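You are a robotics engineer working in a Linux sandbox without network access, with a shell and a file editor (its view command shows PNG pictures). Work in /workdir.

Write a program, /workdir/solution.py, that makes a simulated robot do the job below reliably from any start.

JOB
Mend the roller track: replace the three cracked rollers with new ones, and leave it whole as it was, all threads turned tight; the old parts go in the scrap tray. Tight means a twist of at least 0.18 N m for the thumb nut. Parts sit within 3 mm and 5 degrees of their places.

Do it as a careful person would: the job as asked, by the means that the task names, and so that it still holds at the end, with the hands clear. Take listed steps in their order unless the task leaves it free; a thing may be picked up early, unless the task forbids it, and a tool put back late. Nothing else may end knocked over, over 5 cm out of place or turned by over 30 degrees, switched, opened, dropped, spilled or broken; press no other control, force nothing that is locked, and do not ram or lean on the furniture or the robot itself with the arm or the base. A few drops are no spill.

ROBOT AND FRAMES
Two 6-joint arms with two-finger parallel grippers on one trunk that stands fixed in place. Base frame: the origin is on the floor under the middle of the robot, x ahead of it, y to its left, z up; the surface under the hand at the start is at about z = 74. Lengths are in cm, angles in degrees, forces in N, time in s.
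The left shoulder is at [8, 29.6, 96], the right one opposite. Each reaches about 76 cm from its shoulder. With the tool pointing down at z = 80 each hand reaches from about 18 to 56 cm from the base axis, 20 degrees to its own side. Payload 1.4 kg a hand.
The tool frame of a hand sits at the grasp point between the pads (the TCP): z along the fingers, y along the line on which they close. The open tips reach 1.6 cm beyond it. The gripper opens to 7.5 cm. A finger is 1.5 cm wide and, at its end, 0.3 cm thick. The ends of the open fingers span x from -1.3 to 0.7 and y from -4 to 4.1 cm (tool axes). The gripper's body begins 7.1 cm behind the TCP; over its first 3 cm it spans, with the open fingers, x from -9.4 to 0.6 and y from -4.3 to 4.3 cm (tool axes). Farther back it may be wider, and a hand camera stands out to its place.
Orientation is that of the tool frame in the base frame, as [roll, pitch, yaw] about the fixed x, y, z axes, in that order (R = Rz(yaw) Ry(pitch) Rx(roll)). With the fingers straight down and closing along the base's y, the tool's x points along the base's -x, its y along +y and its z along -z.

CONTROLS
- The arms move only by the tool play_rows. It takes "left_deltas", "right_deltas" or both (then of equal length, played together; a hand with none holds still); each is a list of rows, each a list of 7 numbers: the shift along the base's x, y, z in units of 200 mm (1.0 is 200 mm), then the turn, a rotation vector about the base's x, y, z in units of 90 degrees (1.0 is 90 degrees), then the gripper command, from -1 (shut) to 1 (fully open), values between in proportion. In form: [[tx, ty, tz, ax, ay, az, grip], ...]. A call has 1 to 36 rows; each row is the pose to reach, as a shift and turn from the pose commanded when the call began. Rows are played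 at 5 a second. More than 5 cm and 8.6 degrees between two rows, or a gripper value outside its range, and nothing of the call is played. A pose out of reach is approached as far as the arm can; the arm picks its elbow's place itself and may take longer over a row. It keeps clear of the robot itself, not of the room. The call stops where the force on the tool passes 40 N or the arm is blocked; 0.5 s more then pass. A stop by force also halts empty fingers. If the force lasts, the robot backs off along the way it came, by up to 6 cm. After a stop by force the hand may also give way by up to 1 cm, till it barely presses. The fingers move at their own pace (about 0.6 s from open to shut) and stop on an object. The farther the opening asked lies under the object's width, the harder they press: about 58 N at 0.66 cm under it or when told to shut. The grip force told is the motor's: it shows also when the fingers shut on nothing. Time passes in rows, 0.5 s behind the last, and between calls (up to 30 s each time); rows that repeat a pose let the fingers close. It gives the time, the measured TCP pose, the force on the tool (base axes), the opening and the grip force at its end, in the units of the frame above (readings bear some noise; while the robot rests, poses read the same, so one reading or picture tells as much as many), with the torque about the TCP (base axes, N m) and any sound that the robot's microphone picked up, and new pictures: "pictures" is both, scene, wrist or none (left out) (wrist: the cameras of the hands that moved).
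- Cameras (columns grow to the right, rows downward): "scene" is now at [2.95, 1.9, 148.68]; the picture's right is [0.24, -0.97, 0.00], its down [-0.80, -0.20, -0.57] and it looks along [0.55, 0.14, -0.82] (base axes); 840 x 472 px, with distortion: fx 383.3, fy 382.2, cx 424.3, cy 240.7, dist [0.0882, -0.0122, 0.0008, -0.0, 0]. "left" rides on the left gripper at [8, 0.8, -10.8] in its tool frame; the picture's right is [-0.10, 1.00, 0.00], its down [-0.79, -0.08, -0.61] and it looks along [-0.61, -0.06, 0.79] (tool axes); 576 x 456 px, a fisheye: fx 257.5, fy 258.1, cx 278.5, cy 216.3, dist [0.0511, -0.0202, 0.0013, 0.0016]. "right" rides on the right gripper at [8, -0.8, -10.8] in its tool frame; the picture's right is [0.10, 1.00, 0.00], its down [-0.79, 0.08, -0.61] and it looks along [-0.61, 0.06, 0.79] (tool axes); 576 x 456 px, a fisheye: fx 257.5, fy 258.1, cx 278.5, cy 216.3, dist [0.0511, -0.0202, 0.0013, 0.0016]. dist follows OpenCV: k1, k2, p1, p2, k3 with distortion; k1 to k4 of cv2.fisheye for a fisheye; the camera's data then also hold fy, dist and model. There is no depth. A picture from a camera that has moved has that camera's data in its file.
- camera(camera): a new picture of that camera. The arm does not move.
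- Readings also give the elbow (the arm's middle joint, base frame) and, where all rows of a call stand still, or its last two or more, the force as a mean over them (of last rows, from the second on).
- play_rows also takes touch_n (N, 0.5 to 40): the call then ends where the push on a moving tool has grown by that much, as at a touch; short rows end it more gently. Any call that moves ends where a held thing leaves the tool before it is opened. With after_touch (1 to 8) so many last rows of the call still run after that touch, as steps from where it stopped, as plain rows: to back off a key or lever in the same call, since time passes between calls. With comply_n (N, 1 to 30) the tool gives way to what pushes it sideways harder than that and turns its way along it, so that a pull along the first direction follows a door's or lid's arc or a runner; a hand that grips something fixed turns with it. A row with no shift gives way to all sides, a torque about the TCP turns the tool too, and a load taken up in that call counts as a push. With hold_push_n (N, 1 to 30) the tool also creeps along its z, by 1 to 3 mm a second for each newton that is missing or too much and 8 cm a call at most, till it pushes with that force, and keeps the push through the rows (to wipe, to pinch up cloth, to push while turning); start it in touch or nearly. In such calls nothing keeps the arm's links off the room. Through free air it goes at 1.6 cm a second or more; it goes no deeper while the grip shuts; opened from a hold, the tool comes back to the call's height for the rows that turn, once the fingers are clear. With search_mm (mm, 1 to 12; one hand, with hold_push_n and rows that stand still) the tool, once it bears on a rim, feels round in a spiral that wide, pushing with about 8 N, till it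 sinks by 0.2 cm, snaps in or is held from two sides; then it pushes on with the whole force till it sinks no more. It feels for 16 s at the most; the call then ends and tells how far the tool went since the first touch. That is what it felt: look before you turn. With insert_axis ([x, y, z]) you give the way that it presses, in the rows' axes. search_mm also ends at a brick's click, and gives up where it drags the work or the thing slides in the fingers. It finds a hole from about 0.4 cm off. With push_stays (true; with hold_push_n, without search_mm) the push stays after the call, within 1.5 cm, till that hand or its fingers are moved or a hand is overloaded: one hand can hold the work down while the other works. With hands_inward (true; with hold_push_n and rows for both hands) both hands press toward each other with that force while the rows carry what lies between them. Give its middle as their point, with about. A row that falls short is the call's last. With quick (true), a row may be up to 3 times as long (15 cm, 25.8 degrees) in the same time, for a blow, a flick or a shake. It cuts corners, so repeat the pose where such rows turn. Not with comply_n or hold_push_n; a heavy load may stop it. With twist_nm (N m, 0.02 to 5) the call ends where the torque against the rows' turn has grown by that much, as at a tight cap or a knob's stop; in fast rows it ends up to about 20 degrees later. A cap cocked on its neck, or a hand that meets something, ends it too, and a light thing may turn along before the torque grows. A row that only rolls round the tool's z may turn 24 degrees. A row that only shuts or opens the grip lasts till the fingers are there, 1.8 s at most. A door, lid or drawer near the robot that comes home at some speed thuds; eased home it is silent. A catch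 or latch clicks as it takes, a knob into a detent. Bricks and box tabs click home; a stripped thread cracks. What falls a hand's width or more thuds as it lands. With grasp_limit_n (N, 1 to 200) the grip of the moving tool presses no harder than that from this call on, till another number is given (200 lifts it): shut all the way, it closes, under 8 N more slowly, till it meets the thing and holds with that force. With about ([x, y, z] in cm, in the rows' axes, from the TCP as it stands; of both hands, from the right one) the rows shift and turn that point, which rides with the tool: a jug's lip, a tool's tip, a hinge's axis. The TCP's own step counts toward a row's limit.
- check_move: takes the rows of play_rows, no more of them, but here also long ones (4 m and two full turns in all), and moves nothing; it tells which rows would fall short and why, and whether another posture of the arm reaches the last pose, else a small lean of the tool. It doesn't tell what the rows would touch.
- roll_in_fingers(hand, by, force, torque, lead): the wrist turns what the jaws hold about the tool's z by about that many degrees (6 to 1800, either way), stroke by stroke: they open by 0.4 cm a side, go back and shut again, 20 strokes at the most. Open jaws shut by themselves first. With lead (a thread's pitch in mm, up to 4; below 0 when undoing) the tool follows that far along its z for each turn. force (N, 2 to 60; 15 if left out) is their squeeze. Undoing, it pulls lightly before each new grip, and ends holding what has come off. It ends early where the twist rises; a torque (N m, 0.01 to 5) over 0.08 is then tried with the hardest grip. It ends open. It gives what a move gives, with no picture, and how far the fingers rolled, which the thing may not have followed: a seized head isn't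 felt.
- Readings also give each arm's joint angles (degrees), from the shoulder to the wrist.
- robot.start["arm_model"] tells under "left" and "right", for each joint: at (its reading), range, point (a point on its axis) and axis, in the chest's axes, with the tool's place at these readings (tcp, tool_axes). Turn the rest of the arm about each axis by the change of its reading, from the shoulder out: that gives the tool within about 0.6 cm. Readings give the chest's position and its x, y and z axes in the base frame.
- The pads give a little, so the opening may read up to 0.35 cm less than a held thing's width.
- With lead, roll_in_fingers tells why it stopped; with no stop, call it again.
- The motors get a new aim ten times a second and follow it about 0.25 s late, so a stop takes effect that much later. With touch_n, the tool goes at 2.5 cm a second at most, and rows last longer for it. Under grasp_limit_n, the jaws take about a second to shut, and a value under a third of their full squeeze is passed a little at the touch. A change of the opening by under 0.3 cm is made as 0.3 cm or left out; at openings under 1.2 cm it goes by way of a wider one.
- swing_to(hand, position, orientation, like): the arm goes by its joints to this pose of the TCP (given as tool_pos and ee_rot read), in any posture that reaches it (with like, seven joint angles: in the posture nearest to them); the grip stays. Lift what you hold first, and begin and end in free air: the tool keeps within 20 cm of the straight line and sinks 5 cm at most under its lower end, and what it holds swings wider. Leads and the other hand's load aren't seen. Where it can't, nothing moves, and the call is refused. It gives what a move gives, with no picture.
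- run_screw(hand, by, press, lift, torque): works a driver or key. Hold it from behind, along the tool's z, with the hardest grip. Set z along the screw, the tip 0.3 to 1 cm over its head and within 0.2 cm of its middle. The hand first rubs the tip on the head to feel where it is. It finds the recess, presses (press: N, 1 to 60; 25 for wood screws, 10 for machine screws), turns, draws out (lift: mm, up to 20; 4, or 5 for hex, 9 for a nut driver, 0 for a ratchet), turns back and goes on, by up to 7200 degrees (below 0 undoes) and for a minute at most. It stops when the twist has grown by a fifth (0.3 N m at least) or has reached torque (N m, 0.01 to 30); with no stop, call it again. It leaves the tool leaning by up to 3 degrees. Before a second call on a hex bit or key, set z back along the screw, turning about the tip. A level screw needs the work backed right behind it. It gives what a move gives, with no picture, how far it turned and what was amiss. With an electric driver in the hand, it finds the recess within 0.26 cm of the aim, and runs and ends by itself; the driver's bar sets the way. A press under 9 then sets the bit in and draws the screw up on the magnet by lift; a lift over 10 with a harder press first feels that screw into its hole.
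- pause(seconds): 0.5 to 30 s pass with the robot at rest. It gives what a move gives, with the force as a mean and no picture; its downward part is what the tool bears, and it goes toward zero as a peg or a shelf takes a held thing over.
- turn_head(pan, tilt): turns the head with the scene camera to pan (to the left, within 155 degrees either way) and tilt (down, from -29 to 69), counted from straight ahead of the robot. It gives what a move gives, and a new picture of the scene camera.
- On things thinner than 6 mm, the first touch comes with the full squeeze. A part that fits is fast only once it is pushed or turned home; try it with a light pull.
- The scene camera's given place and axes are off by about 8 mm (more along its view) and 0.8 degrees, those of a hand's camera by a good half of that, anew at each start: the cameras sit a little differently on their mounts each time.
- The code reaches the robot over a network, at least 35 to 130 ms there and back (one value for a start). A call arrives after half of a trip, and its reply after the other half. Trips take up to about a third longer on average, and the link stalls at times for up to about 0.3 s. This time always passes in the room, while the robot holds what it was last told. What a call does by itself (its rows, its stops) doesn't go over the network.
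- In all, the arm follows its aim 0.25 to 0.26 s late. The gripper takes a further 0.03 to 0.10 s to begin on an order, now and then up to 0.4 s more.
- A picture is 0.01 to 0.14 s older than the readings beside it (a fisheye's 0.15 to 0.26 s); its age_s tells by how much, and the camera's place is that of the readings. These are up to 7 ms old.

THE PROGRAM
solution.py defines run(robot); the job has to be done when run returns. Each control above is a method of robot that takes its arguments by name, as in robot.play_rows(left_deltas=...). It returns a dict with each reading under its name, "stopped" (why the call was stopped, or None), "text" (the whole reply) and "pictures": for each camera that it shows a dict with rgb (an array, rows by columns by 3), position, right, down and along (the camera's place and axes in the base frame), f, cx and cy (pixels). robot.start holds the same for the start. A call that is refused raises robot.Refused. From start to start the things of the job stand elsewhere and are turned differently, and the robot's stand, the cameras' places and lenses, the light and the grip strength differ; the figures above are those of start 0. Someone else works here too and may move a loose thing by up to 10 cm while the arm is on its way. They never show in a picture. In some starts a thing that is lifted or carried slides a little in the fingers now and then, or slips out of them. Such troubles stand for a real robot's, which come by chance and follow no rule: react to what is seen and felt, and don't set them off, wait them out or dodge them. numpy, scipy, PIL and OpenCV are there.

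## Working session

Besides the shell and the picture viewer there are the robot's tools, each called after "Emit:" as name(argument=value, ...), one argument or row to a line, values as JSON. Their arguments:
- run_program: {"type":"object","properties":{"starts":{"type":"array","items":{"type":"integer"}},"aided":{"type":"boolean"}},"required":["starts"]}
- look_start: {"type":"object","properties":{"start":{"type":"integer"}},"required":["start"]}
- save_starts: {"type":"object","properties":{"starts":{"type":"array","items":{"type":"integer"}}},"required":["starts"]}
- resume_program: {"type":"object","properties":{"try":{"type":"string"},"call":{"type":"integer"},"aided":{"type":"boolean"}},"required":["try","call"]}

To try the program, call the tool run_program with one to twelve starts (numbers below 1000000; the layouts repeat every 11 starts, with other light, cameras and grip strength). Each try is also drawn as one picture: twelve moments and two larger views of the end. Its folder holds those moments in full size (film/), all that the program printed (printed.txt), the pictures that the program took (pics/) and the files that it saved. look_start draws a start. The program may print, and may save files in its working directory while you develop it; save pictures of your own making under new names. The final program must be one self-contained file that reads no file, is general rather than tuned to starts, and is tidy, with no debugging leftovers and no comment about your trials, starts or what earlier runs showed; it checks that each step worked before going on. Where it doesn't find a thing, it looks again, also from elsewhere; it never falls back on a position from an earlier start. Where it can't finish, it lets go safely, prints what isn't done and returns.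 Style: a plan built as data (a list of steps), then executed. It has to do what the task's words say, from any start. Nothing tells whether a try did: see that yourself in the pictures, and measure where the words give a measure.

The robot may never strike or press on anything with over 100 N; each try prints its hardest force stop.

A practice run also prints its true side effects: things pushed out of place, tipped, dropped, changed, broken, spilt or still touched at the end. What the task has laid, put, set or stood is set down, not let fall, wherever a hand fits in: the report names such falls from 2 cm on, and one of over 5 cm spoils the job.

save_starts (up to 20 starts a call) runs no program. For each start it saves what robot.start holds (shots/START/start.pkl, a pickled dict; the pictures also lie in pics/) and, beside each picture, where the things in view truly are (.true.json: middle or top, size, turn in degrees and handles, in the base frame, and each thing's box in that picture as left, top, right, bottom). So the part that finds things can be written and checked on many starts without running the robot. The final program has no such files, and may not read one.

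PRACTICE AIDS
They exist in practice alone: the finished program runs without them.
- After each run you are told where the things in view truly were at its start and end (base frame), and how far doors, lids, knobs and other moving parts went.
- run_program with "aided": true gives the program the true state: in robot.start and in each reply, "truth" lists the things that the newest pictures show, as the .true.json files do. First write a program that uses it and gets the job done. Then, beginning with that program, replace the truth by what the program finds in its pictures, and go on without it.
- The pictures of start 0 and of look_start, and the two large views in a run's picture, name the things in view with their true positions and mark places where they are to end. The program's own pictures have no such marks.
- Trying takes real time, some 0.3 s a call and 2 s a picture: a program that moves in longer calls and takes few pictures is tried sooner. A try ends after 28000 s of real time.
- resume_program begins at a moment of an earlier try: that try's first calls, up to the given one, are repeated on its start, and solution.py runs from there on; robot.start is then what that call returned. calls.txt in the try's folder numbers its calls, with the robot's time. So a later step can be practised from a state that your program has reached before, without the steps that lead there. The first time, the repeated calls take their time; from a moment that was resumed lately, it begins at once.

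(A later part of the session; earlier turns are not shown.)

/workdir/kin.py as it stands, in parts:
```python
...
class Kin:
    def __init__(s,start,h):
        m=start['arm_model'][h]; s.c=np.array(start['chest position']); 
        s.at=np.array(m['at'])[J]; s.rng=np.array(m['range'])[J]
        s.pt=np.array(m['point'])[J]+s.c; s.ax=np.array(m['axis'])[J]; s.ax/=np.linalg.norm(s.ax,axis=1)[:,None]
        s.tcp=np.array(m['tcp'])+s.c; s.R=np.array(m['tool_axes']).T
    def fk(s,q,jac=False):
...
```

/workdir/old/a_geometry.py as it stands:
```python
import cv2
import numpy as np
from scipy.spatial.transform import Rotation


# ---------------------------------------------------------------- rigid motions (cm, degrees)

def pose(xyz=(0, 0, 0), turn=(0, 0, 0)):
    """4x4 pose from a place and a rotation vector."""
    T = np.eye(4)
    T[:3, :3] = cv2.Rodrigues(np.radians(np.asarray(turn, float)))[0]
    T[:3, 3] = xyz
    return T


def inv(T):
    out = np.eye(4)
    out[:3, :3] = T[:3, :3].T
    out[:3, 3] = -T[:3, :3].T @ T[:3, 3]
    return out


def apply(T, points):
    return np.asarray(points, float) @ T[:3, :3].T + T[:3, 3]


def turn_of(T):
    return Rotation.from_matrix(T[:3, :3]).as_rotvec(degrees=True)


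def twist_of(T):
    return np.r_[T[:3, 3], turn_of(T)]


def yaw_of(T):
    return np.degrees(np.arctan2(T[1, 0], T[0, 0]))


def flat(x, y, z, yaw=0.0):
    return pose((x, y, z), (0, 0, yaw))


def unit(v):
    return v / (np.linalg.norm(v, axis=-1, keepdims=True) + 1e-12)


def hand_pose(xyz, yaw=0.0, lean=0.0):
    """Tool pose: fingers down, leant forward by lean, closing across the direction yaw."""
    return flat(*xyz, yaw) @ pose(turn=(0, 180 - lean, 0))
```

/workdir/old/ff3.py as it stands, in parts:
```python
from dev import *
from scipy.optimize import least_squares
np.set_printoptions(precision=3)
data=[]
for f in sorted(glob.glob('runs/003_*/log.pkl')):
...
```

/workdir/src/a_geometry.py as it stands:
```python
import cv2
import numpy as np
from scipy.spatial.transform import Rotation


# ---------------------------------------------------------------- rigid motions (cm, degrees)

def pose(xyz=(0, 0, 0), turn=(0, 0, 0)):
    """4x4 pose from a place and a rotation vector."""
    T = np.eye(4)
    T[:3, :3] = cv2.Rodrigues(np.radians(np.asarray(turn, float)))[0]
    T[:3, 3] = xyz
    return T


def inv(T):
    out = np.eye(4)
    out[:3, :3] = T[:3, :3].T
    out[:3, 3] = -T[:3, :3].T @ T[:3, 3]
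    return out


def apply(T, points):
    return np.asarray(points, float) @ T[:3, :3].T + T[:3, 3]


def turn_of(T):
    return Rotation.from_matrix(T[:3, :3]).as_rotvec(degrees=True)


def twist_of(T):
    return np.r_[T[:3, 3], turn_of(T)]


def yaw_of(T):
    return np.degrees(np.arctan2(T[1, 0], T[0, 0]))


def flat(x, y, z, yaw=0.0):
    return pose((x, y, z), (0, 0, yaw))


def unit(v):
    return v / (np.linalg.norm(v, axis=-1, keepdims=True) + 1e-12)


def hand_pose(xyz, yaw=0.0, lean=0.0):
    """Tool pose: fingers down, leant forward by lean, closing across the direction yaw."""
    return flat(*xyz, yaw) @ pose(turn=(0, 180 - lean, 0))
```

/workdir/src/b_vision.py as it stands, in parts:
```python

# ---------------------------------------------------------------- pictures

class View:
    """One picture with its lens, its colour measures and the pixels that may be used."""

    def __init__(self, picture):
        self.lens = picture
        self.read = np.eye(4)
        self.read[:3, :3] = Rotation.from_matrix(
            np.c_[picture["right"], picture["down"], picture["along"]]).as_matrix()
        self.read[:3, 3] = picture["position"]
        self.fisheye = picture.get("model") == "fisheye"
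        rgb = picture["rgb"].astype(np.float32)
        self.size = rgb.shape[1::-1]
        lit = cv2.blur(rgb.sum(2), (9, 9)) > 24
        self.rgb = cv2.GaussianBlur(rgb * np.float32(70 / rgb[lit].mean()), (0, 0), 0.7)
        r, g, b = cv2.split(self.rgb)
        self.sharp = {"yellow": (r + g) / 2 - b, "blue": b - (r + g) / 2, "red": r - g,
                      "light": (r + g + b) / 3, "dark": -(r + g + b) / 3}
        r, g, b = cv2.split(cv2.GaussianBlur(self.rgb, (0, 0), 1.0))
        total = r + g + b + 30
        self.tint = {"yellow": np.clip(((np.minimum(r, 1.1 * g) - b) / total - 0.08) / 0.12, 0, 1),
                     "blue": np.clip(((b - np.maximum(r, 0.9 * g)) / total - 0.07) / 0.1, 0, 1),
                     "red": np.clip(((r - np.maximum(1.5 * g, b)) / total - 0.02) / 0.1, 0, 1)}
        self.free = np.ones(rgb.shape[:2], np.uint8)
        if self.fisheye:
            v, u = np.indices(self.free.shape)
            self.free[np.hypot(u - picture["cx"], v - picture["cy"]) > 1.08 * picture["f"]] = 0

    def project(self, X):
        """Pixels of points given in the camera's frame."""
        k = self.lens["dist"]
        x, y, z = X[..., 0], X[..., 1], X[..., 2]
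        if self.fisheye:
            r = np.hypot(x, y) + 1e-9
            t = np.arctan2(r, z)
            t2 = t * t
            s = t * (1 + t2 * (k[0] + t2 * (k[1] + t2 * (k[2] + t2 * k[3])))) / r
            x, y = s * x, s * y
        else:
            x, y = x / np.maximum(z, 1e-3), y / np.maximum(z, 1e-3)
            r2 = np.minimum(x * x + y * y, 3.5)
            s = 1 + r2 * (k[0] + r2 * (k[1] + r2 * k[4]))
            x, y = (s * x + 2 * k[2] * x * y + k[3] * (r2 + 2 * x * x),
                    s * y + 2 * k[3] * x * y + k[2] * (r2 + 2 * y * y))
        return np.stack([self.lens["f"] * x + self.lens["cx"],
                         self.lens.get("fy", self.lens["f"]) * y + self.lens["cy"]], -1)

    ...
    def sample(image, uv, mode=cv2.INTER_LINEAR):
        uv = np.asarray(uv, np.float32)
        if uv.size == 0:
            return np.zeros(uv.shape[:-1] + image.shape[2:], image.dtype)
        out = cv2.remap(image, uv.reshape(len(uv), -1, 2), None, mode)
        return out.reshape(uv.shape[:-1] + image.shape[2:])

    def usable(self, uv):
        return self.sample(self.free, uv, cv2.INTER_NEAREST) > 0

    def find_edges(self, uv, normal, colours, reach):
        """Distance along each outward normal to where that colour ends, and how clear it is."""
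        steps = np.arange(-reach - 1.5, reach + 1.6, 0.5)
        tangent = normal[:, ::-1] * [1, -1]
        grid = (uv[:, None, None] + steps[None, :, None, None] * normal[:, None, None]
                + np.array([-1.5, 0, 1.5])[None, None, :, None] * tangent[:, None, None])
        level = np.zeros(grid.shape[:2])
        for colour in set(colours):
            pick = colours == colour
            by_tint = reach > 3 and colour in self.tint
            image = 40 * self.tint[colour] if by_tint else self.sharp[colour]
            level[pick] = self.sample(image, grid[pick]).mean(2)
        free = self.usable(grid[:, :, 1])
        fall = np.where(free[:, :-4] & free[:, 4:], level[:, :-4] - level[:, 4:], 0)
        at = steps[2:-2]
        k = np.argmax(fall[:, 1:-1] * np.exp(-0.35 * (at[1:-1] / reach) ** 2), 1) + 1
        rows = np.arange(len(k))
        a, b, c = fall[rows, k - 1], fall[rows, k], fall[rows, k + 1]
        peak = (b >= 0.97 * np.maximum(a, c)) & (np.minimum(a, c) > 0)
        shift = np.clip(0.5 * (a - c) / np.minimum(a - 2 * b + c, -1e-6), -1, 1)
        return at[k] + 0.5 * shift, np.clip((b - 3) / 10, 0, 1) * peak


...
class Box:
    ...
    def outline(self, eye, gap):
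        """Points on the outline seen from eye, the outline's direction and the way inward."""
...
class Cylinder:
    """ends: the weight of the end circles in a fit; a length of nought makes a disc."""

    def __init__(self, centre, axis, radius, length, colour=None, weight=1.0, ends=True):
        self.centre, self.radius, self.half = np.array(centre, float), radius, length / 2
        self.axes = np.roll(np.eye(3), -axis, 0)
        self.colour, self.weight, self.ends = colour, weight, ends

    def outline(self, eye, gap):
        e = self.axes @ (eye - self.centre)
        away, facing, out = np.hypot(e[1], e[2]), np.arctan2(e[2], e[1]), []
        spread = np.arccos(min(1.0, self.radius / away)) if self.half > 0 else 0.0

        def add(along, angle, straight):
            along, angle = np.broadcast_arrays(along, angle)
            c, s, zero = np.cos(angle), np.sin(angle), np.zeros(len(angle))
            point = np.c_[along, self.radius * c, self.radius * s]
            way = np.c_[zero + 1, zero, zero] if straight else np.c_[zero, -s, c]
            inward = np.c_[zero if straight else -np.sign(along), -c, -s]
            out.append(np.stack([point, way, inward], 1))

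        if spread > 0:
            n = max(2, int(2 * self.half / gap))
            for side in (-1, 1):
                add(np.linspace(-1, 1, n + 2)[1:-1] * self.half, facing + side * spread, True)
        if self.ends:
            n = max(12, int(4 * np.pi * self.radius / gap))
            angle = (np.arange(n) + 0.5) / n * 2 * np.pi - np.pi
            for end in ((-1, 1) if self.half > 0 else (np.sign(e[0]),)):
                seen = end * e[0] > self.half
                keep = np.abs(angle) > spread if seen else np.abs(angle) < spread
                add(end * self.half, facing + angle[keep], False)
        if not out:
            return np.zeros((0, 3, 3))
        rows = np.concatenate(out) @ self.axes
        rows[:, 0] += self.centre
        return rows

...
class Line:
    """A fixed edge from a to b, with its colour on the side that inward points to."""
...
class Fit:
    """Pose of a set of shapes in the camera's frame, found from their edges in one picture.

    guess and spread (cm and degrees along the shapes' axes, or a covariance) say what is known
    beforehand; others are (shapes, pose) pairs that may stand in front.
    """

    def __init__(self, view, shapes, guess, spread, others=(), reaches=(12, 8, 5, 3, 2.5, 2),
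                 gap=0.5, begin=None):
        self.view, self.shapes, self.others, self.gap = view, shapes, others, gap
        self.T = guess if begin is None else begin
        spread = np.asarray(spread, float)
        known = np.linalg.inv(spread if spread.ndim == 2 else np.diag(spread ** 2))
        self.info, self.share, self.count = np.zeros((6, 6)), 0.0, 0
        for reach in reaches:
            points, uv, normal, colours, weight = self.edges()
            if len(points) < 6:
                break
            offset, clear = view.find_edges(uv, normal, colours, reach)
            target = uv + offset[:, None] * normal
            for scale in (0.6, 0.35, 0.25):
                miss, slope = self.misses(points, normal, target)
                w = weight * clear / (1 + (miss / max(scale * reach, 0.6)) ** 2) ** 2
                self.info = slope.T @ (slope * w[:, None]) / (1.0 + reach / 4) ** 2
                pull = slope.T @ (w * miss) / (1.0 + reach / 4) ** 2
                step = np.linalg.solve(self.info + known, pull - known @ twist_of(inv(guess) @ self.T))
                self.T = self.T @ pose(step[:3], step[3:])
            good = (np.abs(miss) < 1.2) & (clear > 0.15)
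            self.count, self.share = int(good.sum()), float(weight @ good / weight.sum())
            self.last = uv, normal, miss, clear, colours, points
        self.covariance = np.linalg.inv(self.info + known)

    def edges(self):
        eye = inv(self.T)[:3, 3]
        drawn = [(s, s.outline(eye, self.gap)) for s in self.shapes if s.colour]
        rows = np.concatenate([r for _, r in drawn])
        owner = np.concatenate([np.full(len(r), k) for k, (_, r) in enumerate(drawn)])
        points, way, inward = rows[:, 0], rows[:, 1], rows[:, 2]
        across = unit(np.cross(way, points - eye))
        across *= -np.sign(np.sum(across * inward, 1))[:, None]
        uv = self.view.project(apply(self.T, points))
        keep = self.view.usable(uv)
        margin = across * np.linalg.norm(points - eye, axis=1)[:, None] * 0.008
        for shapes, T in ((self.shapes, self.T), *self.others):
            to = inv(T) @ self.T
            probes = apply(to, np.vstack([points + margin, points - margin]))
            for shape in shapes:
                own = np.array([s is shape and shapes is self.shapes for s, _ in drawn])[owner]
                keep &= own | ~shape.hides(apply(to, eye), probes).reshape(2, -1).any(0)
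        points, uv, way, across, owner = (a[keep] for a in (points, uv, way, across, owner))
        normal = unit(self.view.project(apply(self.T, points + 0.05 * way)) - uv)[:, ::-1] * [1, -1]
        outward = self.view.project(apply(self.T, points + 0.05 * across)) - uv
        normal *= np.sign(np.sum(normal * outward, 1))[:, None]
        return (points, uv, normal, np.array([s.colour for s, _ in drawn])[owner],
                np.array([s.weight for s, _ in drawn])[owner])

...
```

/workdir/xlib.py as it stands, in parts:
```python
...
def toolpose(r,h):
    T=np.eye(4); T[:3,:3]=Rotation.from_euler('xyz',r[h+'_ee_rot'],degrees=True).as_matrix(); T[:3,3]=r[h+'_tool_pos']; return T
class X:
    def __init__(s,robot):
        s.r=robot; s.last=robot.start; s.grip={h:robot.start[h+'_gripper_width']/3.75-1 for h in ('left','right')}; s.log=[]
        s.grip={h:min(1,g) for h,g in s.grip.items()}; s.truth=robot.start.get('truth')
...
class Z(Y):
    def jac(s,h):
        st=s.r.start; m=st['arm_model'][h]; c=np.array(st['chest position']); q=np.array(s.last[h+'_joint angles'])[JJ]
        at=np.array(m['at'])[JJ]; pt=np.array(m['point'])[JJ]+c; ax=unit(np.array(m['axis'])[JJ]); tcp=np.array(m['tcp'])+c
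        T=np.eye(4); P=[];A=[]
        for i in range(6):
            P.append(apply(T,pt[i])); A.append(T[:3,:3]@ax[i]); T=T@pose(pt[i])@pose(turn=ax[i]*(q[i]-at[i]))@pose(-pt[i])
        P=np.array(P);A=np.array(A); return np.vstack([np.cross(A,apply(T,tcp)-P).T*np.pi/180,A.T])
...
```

View /workdir/tmp/a.png

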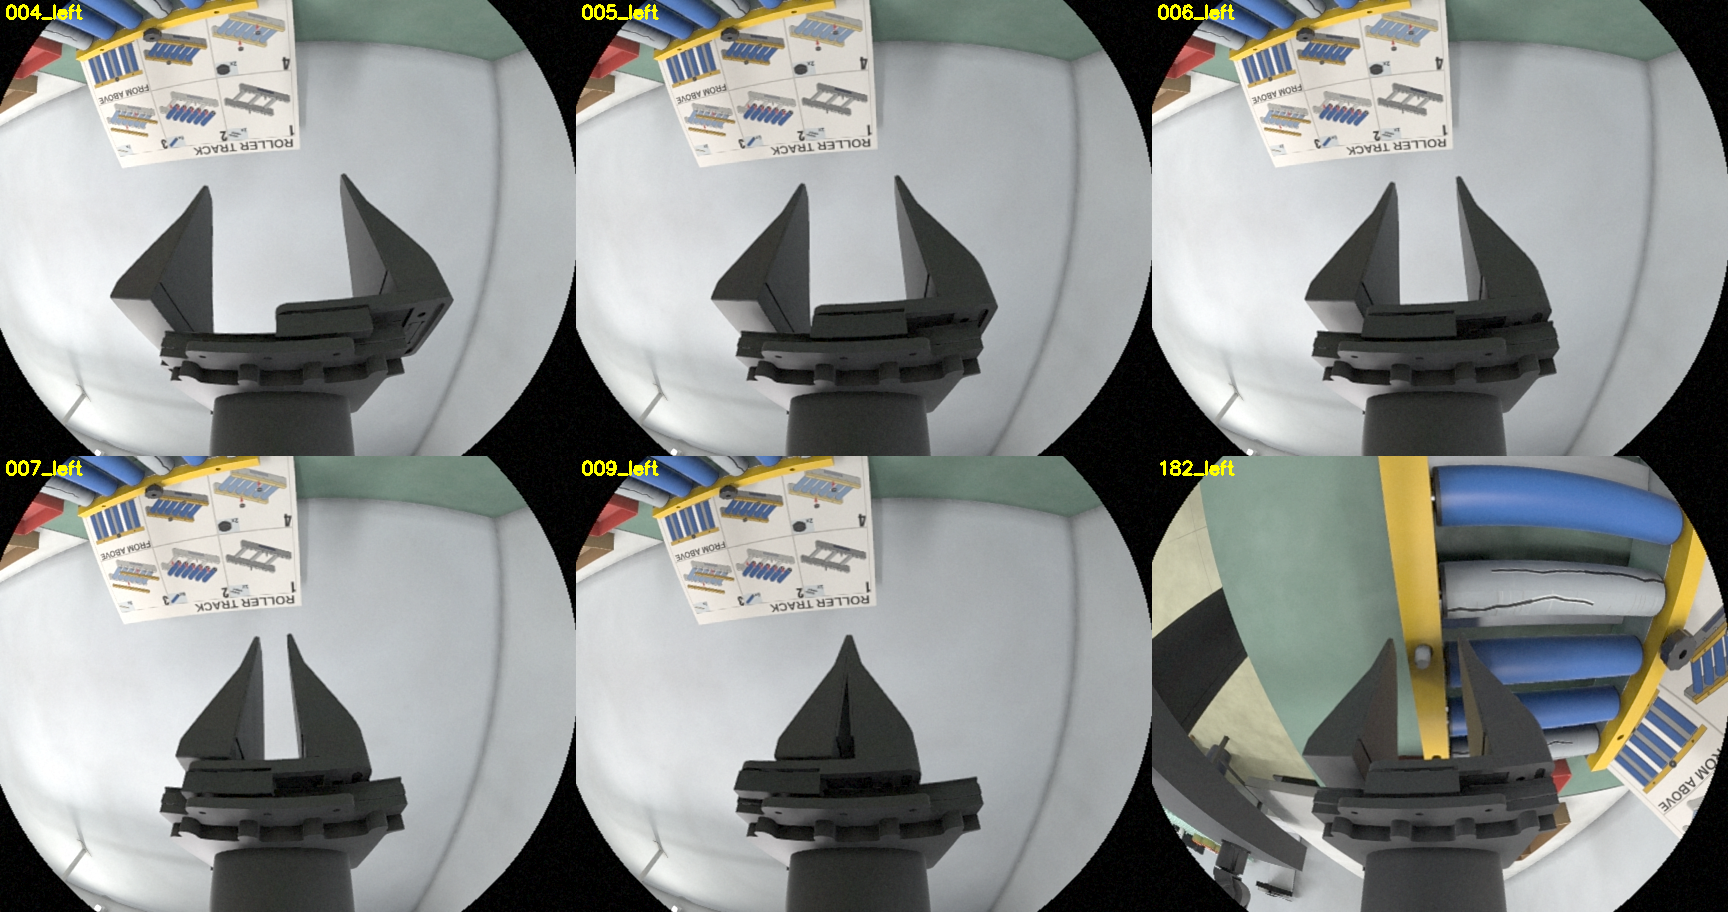

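```bash
cd /workdir && python3 - <<'E'
s=open('src/a_geometry.py').read()
s=s.replace("from scipy.spatial.transform import Rotation\n","from scipy.optimize import least_squares\nfrom scipy.spatial.transform import Rotation\n")
s=s.replace('''def unit(v):''','''def levelled(T, z=None):
    return flat(T[0, 3], T[1, 3], T[2, 3] if z is None else z, yaw_of(T))


def step_between(A, B):
    """Shift and turn, along the axes in which both are given, that take pose A to pose B."""
    return np.r_[B[:3, 3] - A[:3, 3], turn_of(B @ inv(A))]


def stepped(T, step):
    out = pose(turn=step[3:]) @ T
    out[:3, 3] = T[:3, 3] + step[:3]
    return out


def raised(T, by):
    return pose((0, 0, by)) @ T


def unit(v):''')
open('src/a_geometry.py','w').write(s)

s=open('src/b_vision.py').read()
s=s.replace('''    def __init__(self, picture):
        self.lens = picture
        self.read = np.eye(4)
        self.read[:3, :3] = Rotation.from_matrix(
            np.c_[picture["right"], picture["down"], picture["along"]]).as_matrix()
        self.read[:3, 3] = picture["position"]
''','''    def __init__(self, picture):
        self.lens = picture
        self.place = np.eye(4)
        self.place[:3, :3] = Rotation.from_matrix(
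            np.c_[picture["right"], picture["down"], picture["along"]]).as_matrix()
        self.place[:3, 3] = picture["position"]
''')
s=s.replace('''"red": r - g,
                      "light": (r + g + b) / 3, "dark": -(r + g + b) / 3}''','''"red": r - g,
                      "pale": r + b - g, "dark": -(r + g + b) / 3}''')
s=s.replace("        self.size = rgb.shape[1::-1]\n","")
s=s.replace('''    def project(self, X):
        """Pixels of points given in the camera's frame."""
        k = self.lens["dist"]
''','''    def project(self, points):
        X, k = apply(inv(self.place), points), self.lens["dist"]
''')
s=s.replace('''    def find_edges(''','''    def cover(self, pixels):
        """Rules out a polygon of the picture, with a small margin."""
        polygon = [np.round(pixels).astype(np.int32)]
        cv2.fillPoly(self.free, polygon, 0)
        cv2.polylines(self.free, polygon, True, 0, 4)

    def find_edges(''')
s=s.replace('''    """ends: the weight of the end circles in a fit; a length of nought makes a disc."""

    def __init__(self, centre, axis, radius, length, colour=None, weight=1.0, ends=True):
''','''    """With capped, its ends have another colour; a length of nought makes a disc."""

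    def __init__(self, centre, axis, radius, length, colour=None, weight=1.0, capped=False):
''')
s=s.replace("self.colour, self.weight, self.ends = colour, weight, ends","self.colour, self.weight, self.capped = colour, weight, capped")
s=s.replace('''        if self.ends:
            n = max(12, int(4 * np.pi * self.radius / gap))
            angle = (np.arange(n) + 0.5) / n * 2 * np.pi - np.pi
            for end in ((-1, 1) if self.half > 0 else (np.sign(e[0]),)):
                seen = end * e[0] > self.half
                keep = np.abs(angle) > spread if seen else np.abs(angle) < spread
                add(end * self.half, facing + angle[keep], False)
        if not out:
            return np.zeros((0, 3, 3))
''','''        n = max(12, int(4 * np.pi * self.radius / gap))
        angle = (np.arange(n) + 0.5) / n * 2 * np.pi - np.pi
        for end in ((-1, 1) if self.half > 0 else (np.sign(e[0]),)):
            beyond = end * e[0] > self.half and not self.capped
            keep = np.abs(angle) > spread if beyond else np.abs(angle) < spread
            add(end * self.half, facing + angle[keep], False)
''')
s=s.replace('''            inward = np.c_[zero if straight else -np.sign(along), -c, -s]
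''','''            inward = np.c_[zero, -c, -s]
            if not straight and self.half > 0:
                inward = np.c_[-np.sign(along), zero, zero]
''')
s=s.replace('''    """Pose of a set of shapes in the camera's frame, found from their edges in one picture.''','''    """Pose of a set of shapes, found from their edges in one picture.''')
s=s.replace("        eye = inv(self.T)[:3, 3]\n","        eye = (inv(self.T) @ self.view.place)[:3, 3]\n")
s=s.replace('''(cm and degrees along the shapes' axes, or a covariance) say what is known
    beforehand; others''','''(cm and degrees along the shapes' axes) say what is known beforehand;
    others''')
s=s.replace('''        spread = np.asarray(spread, float)
        known = np.linalg.inv(spread if spread.ndim == 2 else np.diag(spread ** 2))
''','''        known = np.diag(np.asarray(spread, float) ** -2)
''')
s+='''

# ---------------------------------------------------------------- searching the whole table

class TopView:
    """The colours of a picture, laid out on a level plane over the table."""

    CELL, CORNER, SIZE = 0.3, np.array([20.0, -34.0]), (200, 350)

    def __init__(self, view, height):
        self.height = height
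        grid = np.moveaxis(np.indices(self.SIZE), 0, -1) * self.CELL + self.CORNER
        points = np.dstack([grid, np.full(self.SIZE, height)])
        uv = view.project(points)
        ahead = unit(apply(inv(view.place), points))[..., 2] > 0.45
        self.seen = view.usable(uv) & ahead
        self.maps = {name: view.sample(tint, uv) for name, tint in view.tint.items()}
        r, g, b = cv2.split(view.sample(cv2.GaussianBlur(view.rgb, (0, 0), 1.0), uv))
        light, green = r + g + b + 1, (2 * g - r - b) / (r + g + b + 30)
        plain = 1 - np.clip(sum(self.maps.values()), 0, 1)
        sure = self.seen & (plain > 0.9)
        sure &= green >= np.percentile(green[sure], 60) if sure.any() else False
        table_green, table_light = (np.median(a[sure]) if sure.any() else 1 for a in (green, light))
        table = np.clip(3 * green / table_green - 1.2, 0, 1) * plain
        self.maps["dark"] = np.clip(3.2 - 4 * light / table_light, 0, 1) * plain * (1 - table)
        self.maps["pale"] = np.clip(4 * light / table_light - 3, 0, 1) * plain * (1 - table)
        self.maps["table"] = table
        self.maps = {name: (m * self.seen).astype(np.float32) for name, m in self.maps.items()}

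    def score(self, pattern, yaw):
        """How well the patches (colour, x, y, length, width, weight) match, at each cell."""
        half = int(max(np.hypot(abs(p[1]) + p[3] / 2, abs(p[2]) + p[4] / 2) for p in pattern) / self.CELL)
        offsets = (np.moveaxis(np.indices((2 * half + 1,) * 2), 0, -1) - half) * self.CELL
        local = offsets @ flat(0, 0, 0, yaw)[:2, :2]
        kernels = {}
        for colour, x, y, length, width, weight in pattern:
            inside = (np.abs(local - (x, y)) <= (length / 2, width / 2)).all(2)
            kernels[colour] = kernels.get(colour, 0) + inside * weight / inside.sum()
        return sum(cv2.filter2D(self.maps[colour], -1, kernel, borderType=cv2.BORDER_CONSTANT)
                   for colour, kernel in kernels.items())

    def search(self, pattern, yaws, least, apart=2.5, most=8):
        """Level poses at which the pattern scores at least that much, the best first."""
        scores = np.array([self.score(pattern, yaw) for yaw in yaws])
        best, found = scores.max(0), []
        while best.max() > least and len(found) < most:
            i, j = np.unravel_index(best.argmax(), best.shape)
            x, y = self.CORNER + self.CELL * np.array([i, j])
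            found.append(flat(x, y, self.height, yaws[scores[:, i, j].argmax()]))
            cv2.circle(best, (int(j), int(i)), int(apart / self.CELL), 0, -1)
        return found
'''
open('src/b_vision.py','w').write(s)
E
cat > src/c_arm.py <<'E'


# ---------------------------------------------------------------- the arm

class Trouble(Exception):
    """A step did not turn out as it should."""


class Arm:
    """A soft arm with its hand camera. Poses are those of the true fingers, not the read ones."""

    JOINTS = [0, 1, 3, 4, 5, 6]
    # A finger's outline (y from its pad): the outer edge, the tip, then the back edge.
    FINGER = np.array([(0.8, 2.6, -6.1), (0.72, 2.0, -4.16), (0.73, 1.56, -3.13), (0.71, 0.756, -1.17),
                       (0.7, 0.339, 1.2), (0.69, 0.26, 1.565), (0.68, 0.027, 1.57), (-0.36, 0.013, 1.61),
                       (-1.69, 0.014, 0.17), (-4.05, 0.17, -2.49), (-7.2, 0.3, -6.1)])
    # A shiver that dies away lets the joints come to rest in the middle of their friction.
    SHIVER = (2, -1.8, 1.5, -1.2, 0.9, -0.6, 0.3, 0, 0)
    SHIVER_JOINTS = np.array([0.2, 0.5, -0.45, 0.25, -0.22, 0.24])

    def __init__(self, robot, side):
        self.robot, self.side, self.reply = robot, side, robot.start
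        self.skew = np.eye(4)
        self.aim = self.tool
        self.opening = 7.5
        self.mount = inv(self.tool) @ View(robot.start["pictures"][side]).place
        model, chest = robot.start["arm_model"][side], np.array(robot.start["chest position"])
        self.zero, self.limits, self.pivots, self.axes = (
            np.array(model[key])[self.JOINTS] for key in ("at", "range", "point", "axis"))
        self.pivots, self.axes = self.pivots + chest, unit(self.axes)
        self.home = pose(model["tcp"] + chest,
                         Rotation.from_matrix(np.transpose(model["tool_axes"])).as_rotvec(degrees=True))

    def reading(self, name):
        return np.array(self.reply[f"{self.side}_{name}"])

    @property
    def tool(self):
        turn = Rotation.from_euler("xyz", self.reading("ee_rot"), degrees=True).as_rotvec(degrees=True)
        return pose(self.reading("tool_pos"), turn) @ self.skew

    @property
    def width(self):
        return float(self.reading("gripper_width"))

    def chain(self, angles):
        """The tool's pose at these joint angles, and its step for a degree of each joint."""
        T, pivots, axes = np.eye(4), [], []
        for pivot, axis, angle in zip(self.pivots, self.axes, angles - self.zero):
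            pivots.append(apply(T, pivot))
            axes.append(T[:3, :3] @ axis)
            T = T @ pose(pivot) @ pose(turn=axis * angle) @ pose(-pivot)
        T = T @ self.home @ self.skew
        return T, np.hstack([np.radians(np.cross(axes, T[:3, 3] - pivots)), axes]).T

    def reaches(self, goal, bend=25):
        """Whether the pose is reached with the elbow bent so far and no joint at its end."""
        angles, weight = np.array([0, 45, 70, 50, 90, 0.0]), np.array([1, 1, 1, 0.35, 0.35, 0.35])
        for _ in range(50):
            T, slope = self.chain(angles)
            miss, slope = weight * step_between(T, goal), weight[:, None] * slope
            if np.linalg.norm(miss) < 0.02:
                return angles[2] > bend
            change = np.linalg.solve(slope.T @ slope + 2e-4 * np.eye(6), slope.T @ miss)
            angles = np.clip(angles + change / max(1, np.abs(change).max() / 15),
                             self.limits[:, 0] + 4, self.limits[:, 1] - 4)
        return False

    def play(self, path, openings=None, may_stop=False, **options):
        """Plays one row for each pose of the path; tells whether it got to the end."""
        openings = [self.opening] * len(path) if openings is None else openings
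        for k in range(0, len(path), 36):
            begin, part = self.aim @ inv(self.skew), path[k:k + 36]
            rows = [[*map(float, step_between(begin, T @ inv(self.skew)) / np.repeat([20, 90], 3)),
                     float(np.clip(opening / 3.75 - 1, -1, 1))] for T, opening in zip(part, openings[k:])]
            self.reply = self.robot.play_rows(**{f"{self.side}_deltas": rows}, **options)
            self.aim, self.opening = part[-1], openings[k + len(part) - 1]
            if self.reply["stopped"] or "out of reach" in self.reply["text"]:
                self.aim = self.tool
                if may_stop:
                    return False
                raise Trouble(f"the arm stopped ({self.reply['stopped'] or 'out of reach'})")
        return True

    def line(self, *goals, pace=1.0):
        """Rows from the present aim through the goals; each leg starts and ends gently."""
        path = [self.aim]
        for goal in goals:
            begin, step = path[-1], step_between(path[-1], goal)
            count = int(max(np.linalg.norm(step[:3]) / 2.4, np.linalg.norm(step[3:]) / 5.5) / pace) + 1
            for t in np.arange(1, count + 1) / count:
                path.append(stepped(begin, step * (t + t * t * (3 - 2 * t)) / 2))
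        return path[1:]

    def shiver(self, about, size=1.0):
        step = self.chain(self.reading("joint angles")[self.JOINTS])[1] @ self.SHIVER_JOINTS
        return [stepped(about, size * a * step) for a in self.SHIVER]

    def move(self, *goals, pace=1.0):
        self.play(self.line(*goals, pace=pace))

    def press(self, *goals, pace=0.3, size=1.0):
        """Aims beyond what is touched; the joints' softness makes a light, steady force of it."""
        self.play(self.line(*goals, pace=pace) + self.shiver(goals[-1], size))

    def settle(self, *goals, pace=1.0):
        """Comes to rest in free air, and learns how far the tool hangs from its aim."""
        self.press(*goals, pace=pace)
        lag = step_between(self.aim, self.tool)
        self.aim = stepped(self.aim, lag * (1.0 if np.linalg.norm(lag[:3]) > 0.3 else 0.6))

    def set_jaws(self, opening, force=200):
        self.play([self.aim] * 2, [opening] * 2, grasp_limit_n=force)

    def finger_outlines(self):
        return [(self.FINGER + (0, self.width / 2, 0)) * (1, sign, 1) for sign in (-1, 1)]

    def look(self):
        """A new picture of the hand's camera, with the hand itself ruled out."""
        view = View(self.robot.camera(camera=self.side)["pictures"][self.side])
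        view.place = self.tool @ self.mount
        fingers = [view.project(apply(self.tool, outline)) for outline in self.finger_outlines()]
        for finger in fingers:
            view.cover(finger)
        (u0, v0), (u1, v1) = fingers[0][0], fingers[1][0]
        view.cover([(u0, v0 - 3), (u1, v1 - 3), (u1 + 70, 460), (u0 - 70, 460)])
        return view

    def find_mount(self):
        """Finds where the camera truly sits from the dark fingers in its picture."""
        view = View(self.robot.camera(camera=self.side)["pictures"][self.side])
        view.place = self.mount
        edges = [Line(p[k], p[k + 1], (0, -sign, 0) if k < 5 else (0, 0, -1) if k == 5 else (0, sign, 0), "dark")
                 for p, sign in zip(self.finger_outlines(), (-1, 1)) for k in range(1, 9)]
        rows = np.concatenate([edge.outline(None, 0.25) for edge in edges])
        shifts = np.stack(np.meshgrid(*[np.arange(-1.5, 1.51, 0.1)] * 3), -1).reshape(-1, 1, 3)
        inner, outer = (view.sample(view.sharp["dark"], view.project(rows[:, 0] + shifts + side * rows[:, 2]))
                        for side in (0.12, -0.12))
        begin = pose(shifts[np.clip(inner - outer, -10, 12).mean(1).argmax(), 0])
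        fit = Fit(view, edges, np.eye(4), (1, 1, 1, 0.3, 0.3, 0.3), reaches=(4, 3, 2, 2), gap=0.25, begin=begin)
        if fit.share > 0.7:
            self.mount = inv(fit.T) @ self.mount
        return fit.share > 0.7

    def find_skew(self, sightings):
        """Learns how the fingers lie against their readings from (tool, seen) poses of one level thing."""
        sightings = [(tool @ inv(self.skew), inv(seen) @ tool, seen) for tool, seen in sightings]
        first = levelled(sightings[0][2])

        def misses(p):
            skew, thing = pose(p[:3], p[3:6]), first @ pose(p[6:9], p[9:])
            return np.concatenate([p[:6] / np.repeat([0.3, 4], 3), p[9:11] / 0.3] + [
                step_between(read @ skew, thing @ tool) / np.repeat([0.12, 0.3], 3) for read, tool, _ in sightings])

        p = least_squares(misses, np.zeros(12), loss="soft_l1").x
        skew = pose(p[:3], p[3:6])
        self.aim, self.skew = self.aim @ inv(self.skew) @ skew, skew
        return first @ pose(p[6:9], p[9:])
E
cat > src/d_parts.py <<'E'


# ---------------------------------------------------------------- the things of the job
# The track's frame: origin on the table under its middle, x along the rollers, away from the robot.

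TABLE = 74.0
SLOTS = (13.0, 7.8, 2.6, -2.6, -7.8, -13.0)
RAIL, RAIL_TOP, RAIL_LENGTH = 8.7, 4.6, 32.4
AXLE_HEIGHT, AXLE_REACH = 4.0, 8.9
BAR_SEAT = pose((-RAIL, 0, 5.4))
NUT_SEAT = pose((-RAIL, 0, 6.95))
PITCH = 0.125


def roller_shapes(colour, at=(0, 0, 0), weight=1.0):
    return [Cylinder(at, 0, 1.6, 14.4, colour, weight, capped=True), Cylinder(at, 0, 1.55, 15.0)]


def bar_shapes(x=0.0, z=0.0):
    holes = [Cylinder((x, y, z + 0.8), 2, 0.36, 0, "dark", 0.7) for y in (-10.4, 10.4)]
    return [Box((x, 0, z), (2, RAIL_LENGTH, 1.6), "yellow")] + holes


def nut_shapes(x=0.0, z=0.0, colour="dark"):
    return [Cylinder((x, 0, z + 0.35), 2, 1.37, 0.8, colour), Cylinder((x, 0, z - 0.4), 2, 0.8, 0.7)]


def track_shapes(rollers, bar_on):
    shapes = [Box((x, 0, RAIL_TOP / 2), (2, RAIL_LENGTH, RAIL_TOP)) for x in (-RAIL, RAIL)]
    shapes += bar_shapes(RAIL, 5.4) + nut_shapes(RAIL, 6.95, None)
    for slot, colour in rollers.items():
        if colour:
            shapes += roller_shapes(colour, (0, slot, AXLE_HEIGHT), 0.6 if colour == "blue" else 0.3)
    if bar_on:
        return shapes + bar_shapes(-RAIL, 5.4) + nut_shapes(-RAIL, 7.3, None)
    ends = [-RAIL_LENGTH / 2] + [y + d for y in sorted(SLOTS) for d in (-0.67, 0.67)] + [RAIL_LENGTH / 2]
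    for a, b in zip(ends[::2], ends[1::2]):
        front, back = -RAIL - 1, -RAIL + 1
        shapes += [Line((front, a, RAIL_TOP), (front, b, RAIL_TOP), (1, 0, 0), "pale"),
                   Line((front, a, RAIL_TOP), (back, a, RAIL_TOP), (0, 1, 0), "pale", 0.7),
                   Line((front, b, RAIL_TOP), (back, b, RAIL_TOP), (0, -1, 0), "pale", 0.7)]
    return shapes + [Cylinder((-RAIL, 0, 6), 2, 0.4, 2.7)]


def strip_pattern(colour, length, width, margin=1.5):
    return [(colour, 0, 0, length, width, 1.0 + length * width / ((length + 2 * margin) * (width + 2 * margin))),
            (colour, 0, 0, length + 2 * margin, width + 2 * margin, -1.0)]


class Part:
    """A loose thing: its looks, how it is gripped, and where it is, in the room or in the hand."""

    def __init__(self, name, shapes, pattern, height, grip=None, width=0.0):
        self.name, self.shapes, self.pattern, self.height = name, shapes, pattern, height
        self.grip, self.width = grip, width
        self.T = self.in_hand = None


def new_roller(colour):
    name = "new roller" if colour == "blue" else "cracked roller"
    return Part(name, roller_shapes(colour), strip_pattern(colour, 14.4, 3.2, 1.2), 1.6,
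                hand_pose((-4, 0, 0.7), 0, 38), 3.2)


def new_bar():
    return Part("guide bar", bar_shapes(), strip_pattern("yellow", 2.4, RAIL_LENGTH), 0.8,
                hand_pose((0, 0, 1.35), -90), 2.0)


def new_nut():
    return Part("thumb nut", nut_shapes(), strip_pattern("dark", 2.5, 2.5), 0.75, hand_pose((0, 0, 1.35)), 2.85)


def new_tray():
    return Part("scrap tray", [Box((0, 0, 0), (22.3, 13.8, 4), "red")], strip_pattern("red", 22.5, 14), 2.0)


TRACK_PATTERN = [("yellow", RAIL, 0, 2.4, RAIL_LENGTH, 0.6), ("yellow", RAIL, 0, 5, RAIL_LENGTH + 6, -0.3),
                 ("blue", 0, 0, 13, 29, 0.8)]
E
cat > dev.py <<'E'
import glob,pickle,sys,json,os
for _f in sorted(glob.glob('/workdir/src/[a-z]_*.py')): exec(open(_f).read())
np.set_printoptions(precision=2,suppress=True,linewidth=170)
def toolpose(r,h='left'):
    T=np.eye(4); T[:3,:3]=Rotation.from_euler('xyz',r[h+'_ee_rot'],degrees=True).as_matrix(); T[:3,3]=r[h+'_tool_pos']; return T
def draw(view,fits,s=2,crop=None,label=None):
    im=(255*np.clip(view.lens['rgb']/max(90,np.percentile(view.lens['rgb'],99.5)),0,1)**.7).astype(np.uint8)[:,:,::-1]
    im=cv2.resize(np.ascontiguousarray(im),None,fx=s,fy=s,interpolation=cv2.INTER_CUBIC)
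    for c in cv2.findContours(cv2.resize(view.free,None,fx=s,fy=s,interpolation=0),cv2.RETR_LIST,cv2.CHAIN_APPROX_NONE)[0]: im[c[:,0,1],c[:,0,0]]=(160,160,0)
    for f in fits:
        if not hasattr(f,'last'): continue
        uv,n,miss,clear,col,P=f.last; uv=view.project(apply(f.T,P))
        for p,m,c in zip(uv,miss,clear):
            cv2.circle(im,tuple(np.round(((p+.5)*s-.5)*4).astype(int)),4,(0,255,0) if abs(m)<1.2 and c>.15 else (0,0,255) if c>.15 else (255,0,255),-1,cv2.LINE_AA,2)
    if crop: x,y,w,h=crop; im=np.ascontiguousarray(im[int(y*s):int((y+h)*s),int(x*s):int((x+w)*s)])
    if label: cv2.putText(im,label,(4,16),0,.55,(0,0,0),3); cv2.putText(im,label,(4,16),0,.55,(0,255,255),1)
    return im
def tile(ims,cols,out='/workdir/tmp/a.png'):
    h=max(i.shape[0] for i in ims); w=max(i.shape[1] for i in ims)
    ims=[np.pad(i,((0,h-i.shape[0]),(0,w-i.shape[1]),(0,0))) for i in ims]
    while len(ims)%cols: ims.append(np.zeros_like(ims[0]))
    cv2.imwrite(out,np.vstack([np.hstack(ims[i:i+cols]) for i in range(0,len(ims),cols)]))
def truth(st):
    return [t for c in ('scene','left','right') for t in json.load(open(f'/workdir/shots/{st}/pics/000_{c}.true.json'))['things']]
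E
cat > t1.py <<'E'
from dev import *
import time
ims=[]
for st in (5,3,10,6):
    L=pickle.load(open(f'runs/003_start{st}/log.pkl','rb')); v=View([r for t,r in L if t=='cam'][0]['pictures']['scene'])
    t0=time.time(); tv=TopView(v,TABLE+6); f=tv.search(TRACK_PATTERN,np.arange(-30,31,3.),.4)
    print(st,[(T[:2,3],yaw_of(T)) for T in f],time.time()-t0,[(t['centre'],t['yaw']+90) for t in truth(st) if t['name']=='track frame'][0], max(tv.score(TRACK_PATTERN,y).max() for y in range(0,12,2)))
    tv=TopView(v,TABLE+2.4); print('  ',[(T[:2,3],round(yaw_of(T))) for T in tv.search(new_roller('blue').pattern,np.arange(-90,90,5.),.45)])
    print('  ',[(T[:2,3],round(yaw_of(T))) for T in tv.search(new_tray().pattern,np.arange(-90,90,5.),.45)])
    tv=TopView(v,TABLE); m=tv.maps
    ims+=[(255*np.dstack([m['blue'],m['table']*.5+m['yellow'],m['red']+m['yellow']]).clip(0,1)).astype(np.uint8)[::-1,::-1],(255*np.dstack([m['dark']+m['pale'],m['pale'],m['pale']]).clip(0,1)).astype(np.uint8)[::-1,::-1]]
tile(ims,4)
E
python3 t1.py
```

```text
5 [(array([54.5, 12.8]), np.float64(3.0000000000000004)), (array([54.8, 10.4]), np.float64(6.000000000000001)), (array([54.5, 15.5]), np.float64(3.0000000000000004)), (array([55.1,  8. ]), np.float64(6.000000000000001)), (array([54.2, 17.9]), np.float64(3.0000000000000004)), (array([53.9, 22.4]), np.float64(3.0000000000000004)), (array([55.4,  5.6]), np.float64(6.000000000000001)), (array([52.7, 32.3]), np.float64(6.000000000000001))] 0.18075227737426758 ([54.6, 13.3, 77.6], 4.0) 0.6822847
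   [(array([57.5, 10.1]), 5), (array([56.6, 20.9]), 5), (array([57.8,  5. ]), 5), (array([52.7, 37.1]), -10), (array([53.6, 42.5]), -10), (array([54.5, 47.6]), -10), (array([55.1, 36.8]), -10), (array([59.9, 10.4]), 5)]
   [(array([ 54.2, -14.8]), 0), (array([ 51.8, -14.5]), 0), (array([ 56.6, -14.5]), 0), (array([ 49.4, -14.8]), 0), (array([ 53.6, -12.4]), 15), (array([ 53. , -16.9]), -15), (array([ 59. , -14.8]), 0), (array([ 55.7, -16.9]), 15)]
3 [(array([52.7, 20.6]), np.float64(6.000000000000001)), (array([53. , 18.2]), np.float64(6.000000000000001)), (array([52.4, 23. ]), np.float64(6.000000000000001)), (array([53.3, 15.8]), np.float64(6.000000000000001)), (array([52.4, 25.7]), np.float64(3.0000000000000004)), (array([52.1, 28.1]), np.float64(6.000000000000001)), (array([52.1, 39.5]), np.float64(0.0)), (array([52.1, 30.8]), np.float64(3.0000000000000004))] 0.1710066795349121 ([53.1, 19.4, 77.6], 6.0) 0.67231154
   [(array([53.6, 44. ]), -5), (array([55.7, 18.5]), 5), (array([56.3, 13.4]), 5), (array([54.2, 49.4]), -5), (array([54.8, 29. ]), 5), (array([54.5, 54.5]), -5), (array([51.2, 44.3]), -5), (array([56. , 43.7]), -5)]
   [(array([53.6, -7. ]), 0), (array([51.2, -7.3]), 0), (array([56. , -7.3]), 0), (array([48.8, -7. ]), 0), (array([53.3, -9.4]), -15), (array([53.3, -4.6]), 15), (array([58.4, -7. ]), 0), (array([55.7, -4.9]), -20)]
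10 [(array([50.9, 11.9]), np.float64(9.0)), (array([50.6, 14.3]), np.float64(9.0)), (array([51.2,  9.5]), np.float64(9.0)), (array([50.3, 16.7]), np.float64(9.0)), (array([51.8,  7.1]), np.float64(9.0)), (array([49.7, 19.1]), np.float64(9.0)), (array([52.1,  4.7]), np.float64(9.0)), (array([49.4, 21.5]), np.float64(9.0))] 0.17603850364685059 ([53.9, 13.4, 77.6], 9.0) 0.65091366
   [(array([44.3, 36.2]), -5), (array([44.6, 41.3]), -5), (array([44.9, 46.1]), -5), (array([55.4,  5. ]), 10), (array([54.2,  9.8]), 10), (array([52.7, 20. ]), 10), (array([41.9, 36.5]), -5), (array([42.5, 46.4]), -5)]
   [(array([ 51.2, -13.9]), 0), (array([ 53.6, -14.2]), 0), (array([ 48.8, -14.2]), 0), (array([ 51.5, -16.3]), -15), (array([ 51.5, -11.5]), 15), (array([ 56. , -13.9]), 0), (array([ 46.4, -13.9]), 0), (array([ 49.1, -11.8]), -15)]
6 [(array([53.3, 15.8]), np.float64(3.0000000000000004)), (array([53.6, 13.4]), np.float64(6.000000000000001)), (array([53. , 18.2]), np.float64(6.000000000000001)), (array([53.6, 10.7]), np.float64(6.000000000000001)), (array([52.7, 20.6]), np.float64(6.000000000000001)), (array([53.9,  8.3]), np.float64(6.000000000000001)), (array([52.4, 23. ]), np.float64(6.000000000000001)), (array([52.7, 25.4]), np.float64(3.0000000000000004))] 0.17750763893127441 ([54.3, 14.0, 77.6], 4.0) 0.6670624
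   [(array([40.4, 42.5]), 10), (array([41.3, 37.4]), 10), (array([55.4, 23.9]), 5), (array([39.8, 47.6]), 10), (array([56.6,  8. ]), 5), (array([56.3, 13.4]), 5), (array([38.9, 37.1]), 10), (array([42.8, 42.8]), 10)]
   [(array([ 53.6, -11.8]), 0), (array([ 50.9, -11.8]), 0), (array([ 56.3, -11.8]), 0), (array([53.3, -9.4]), 15), (array([ 53.3, -14.2]), -15), (array([ 48.2, -11.8]), 0), (array([ 58.7, -11.5]), 0), (array([56. , -9.4]), -20)]
```

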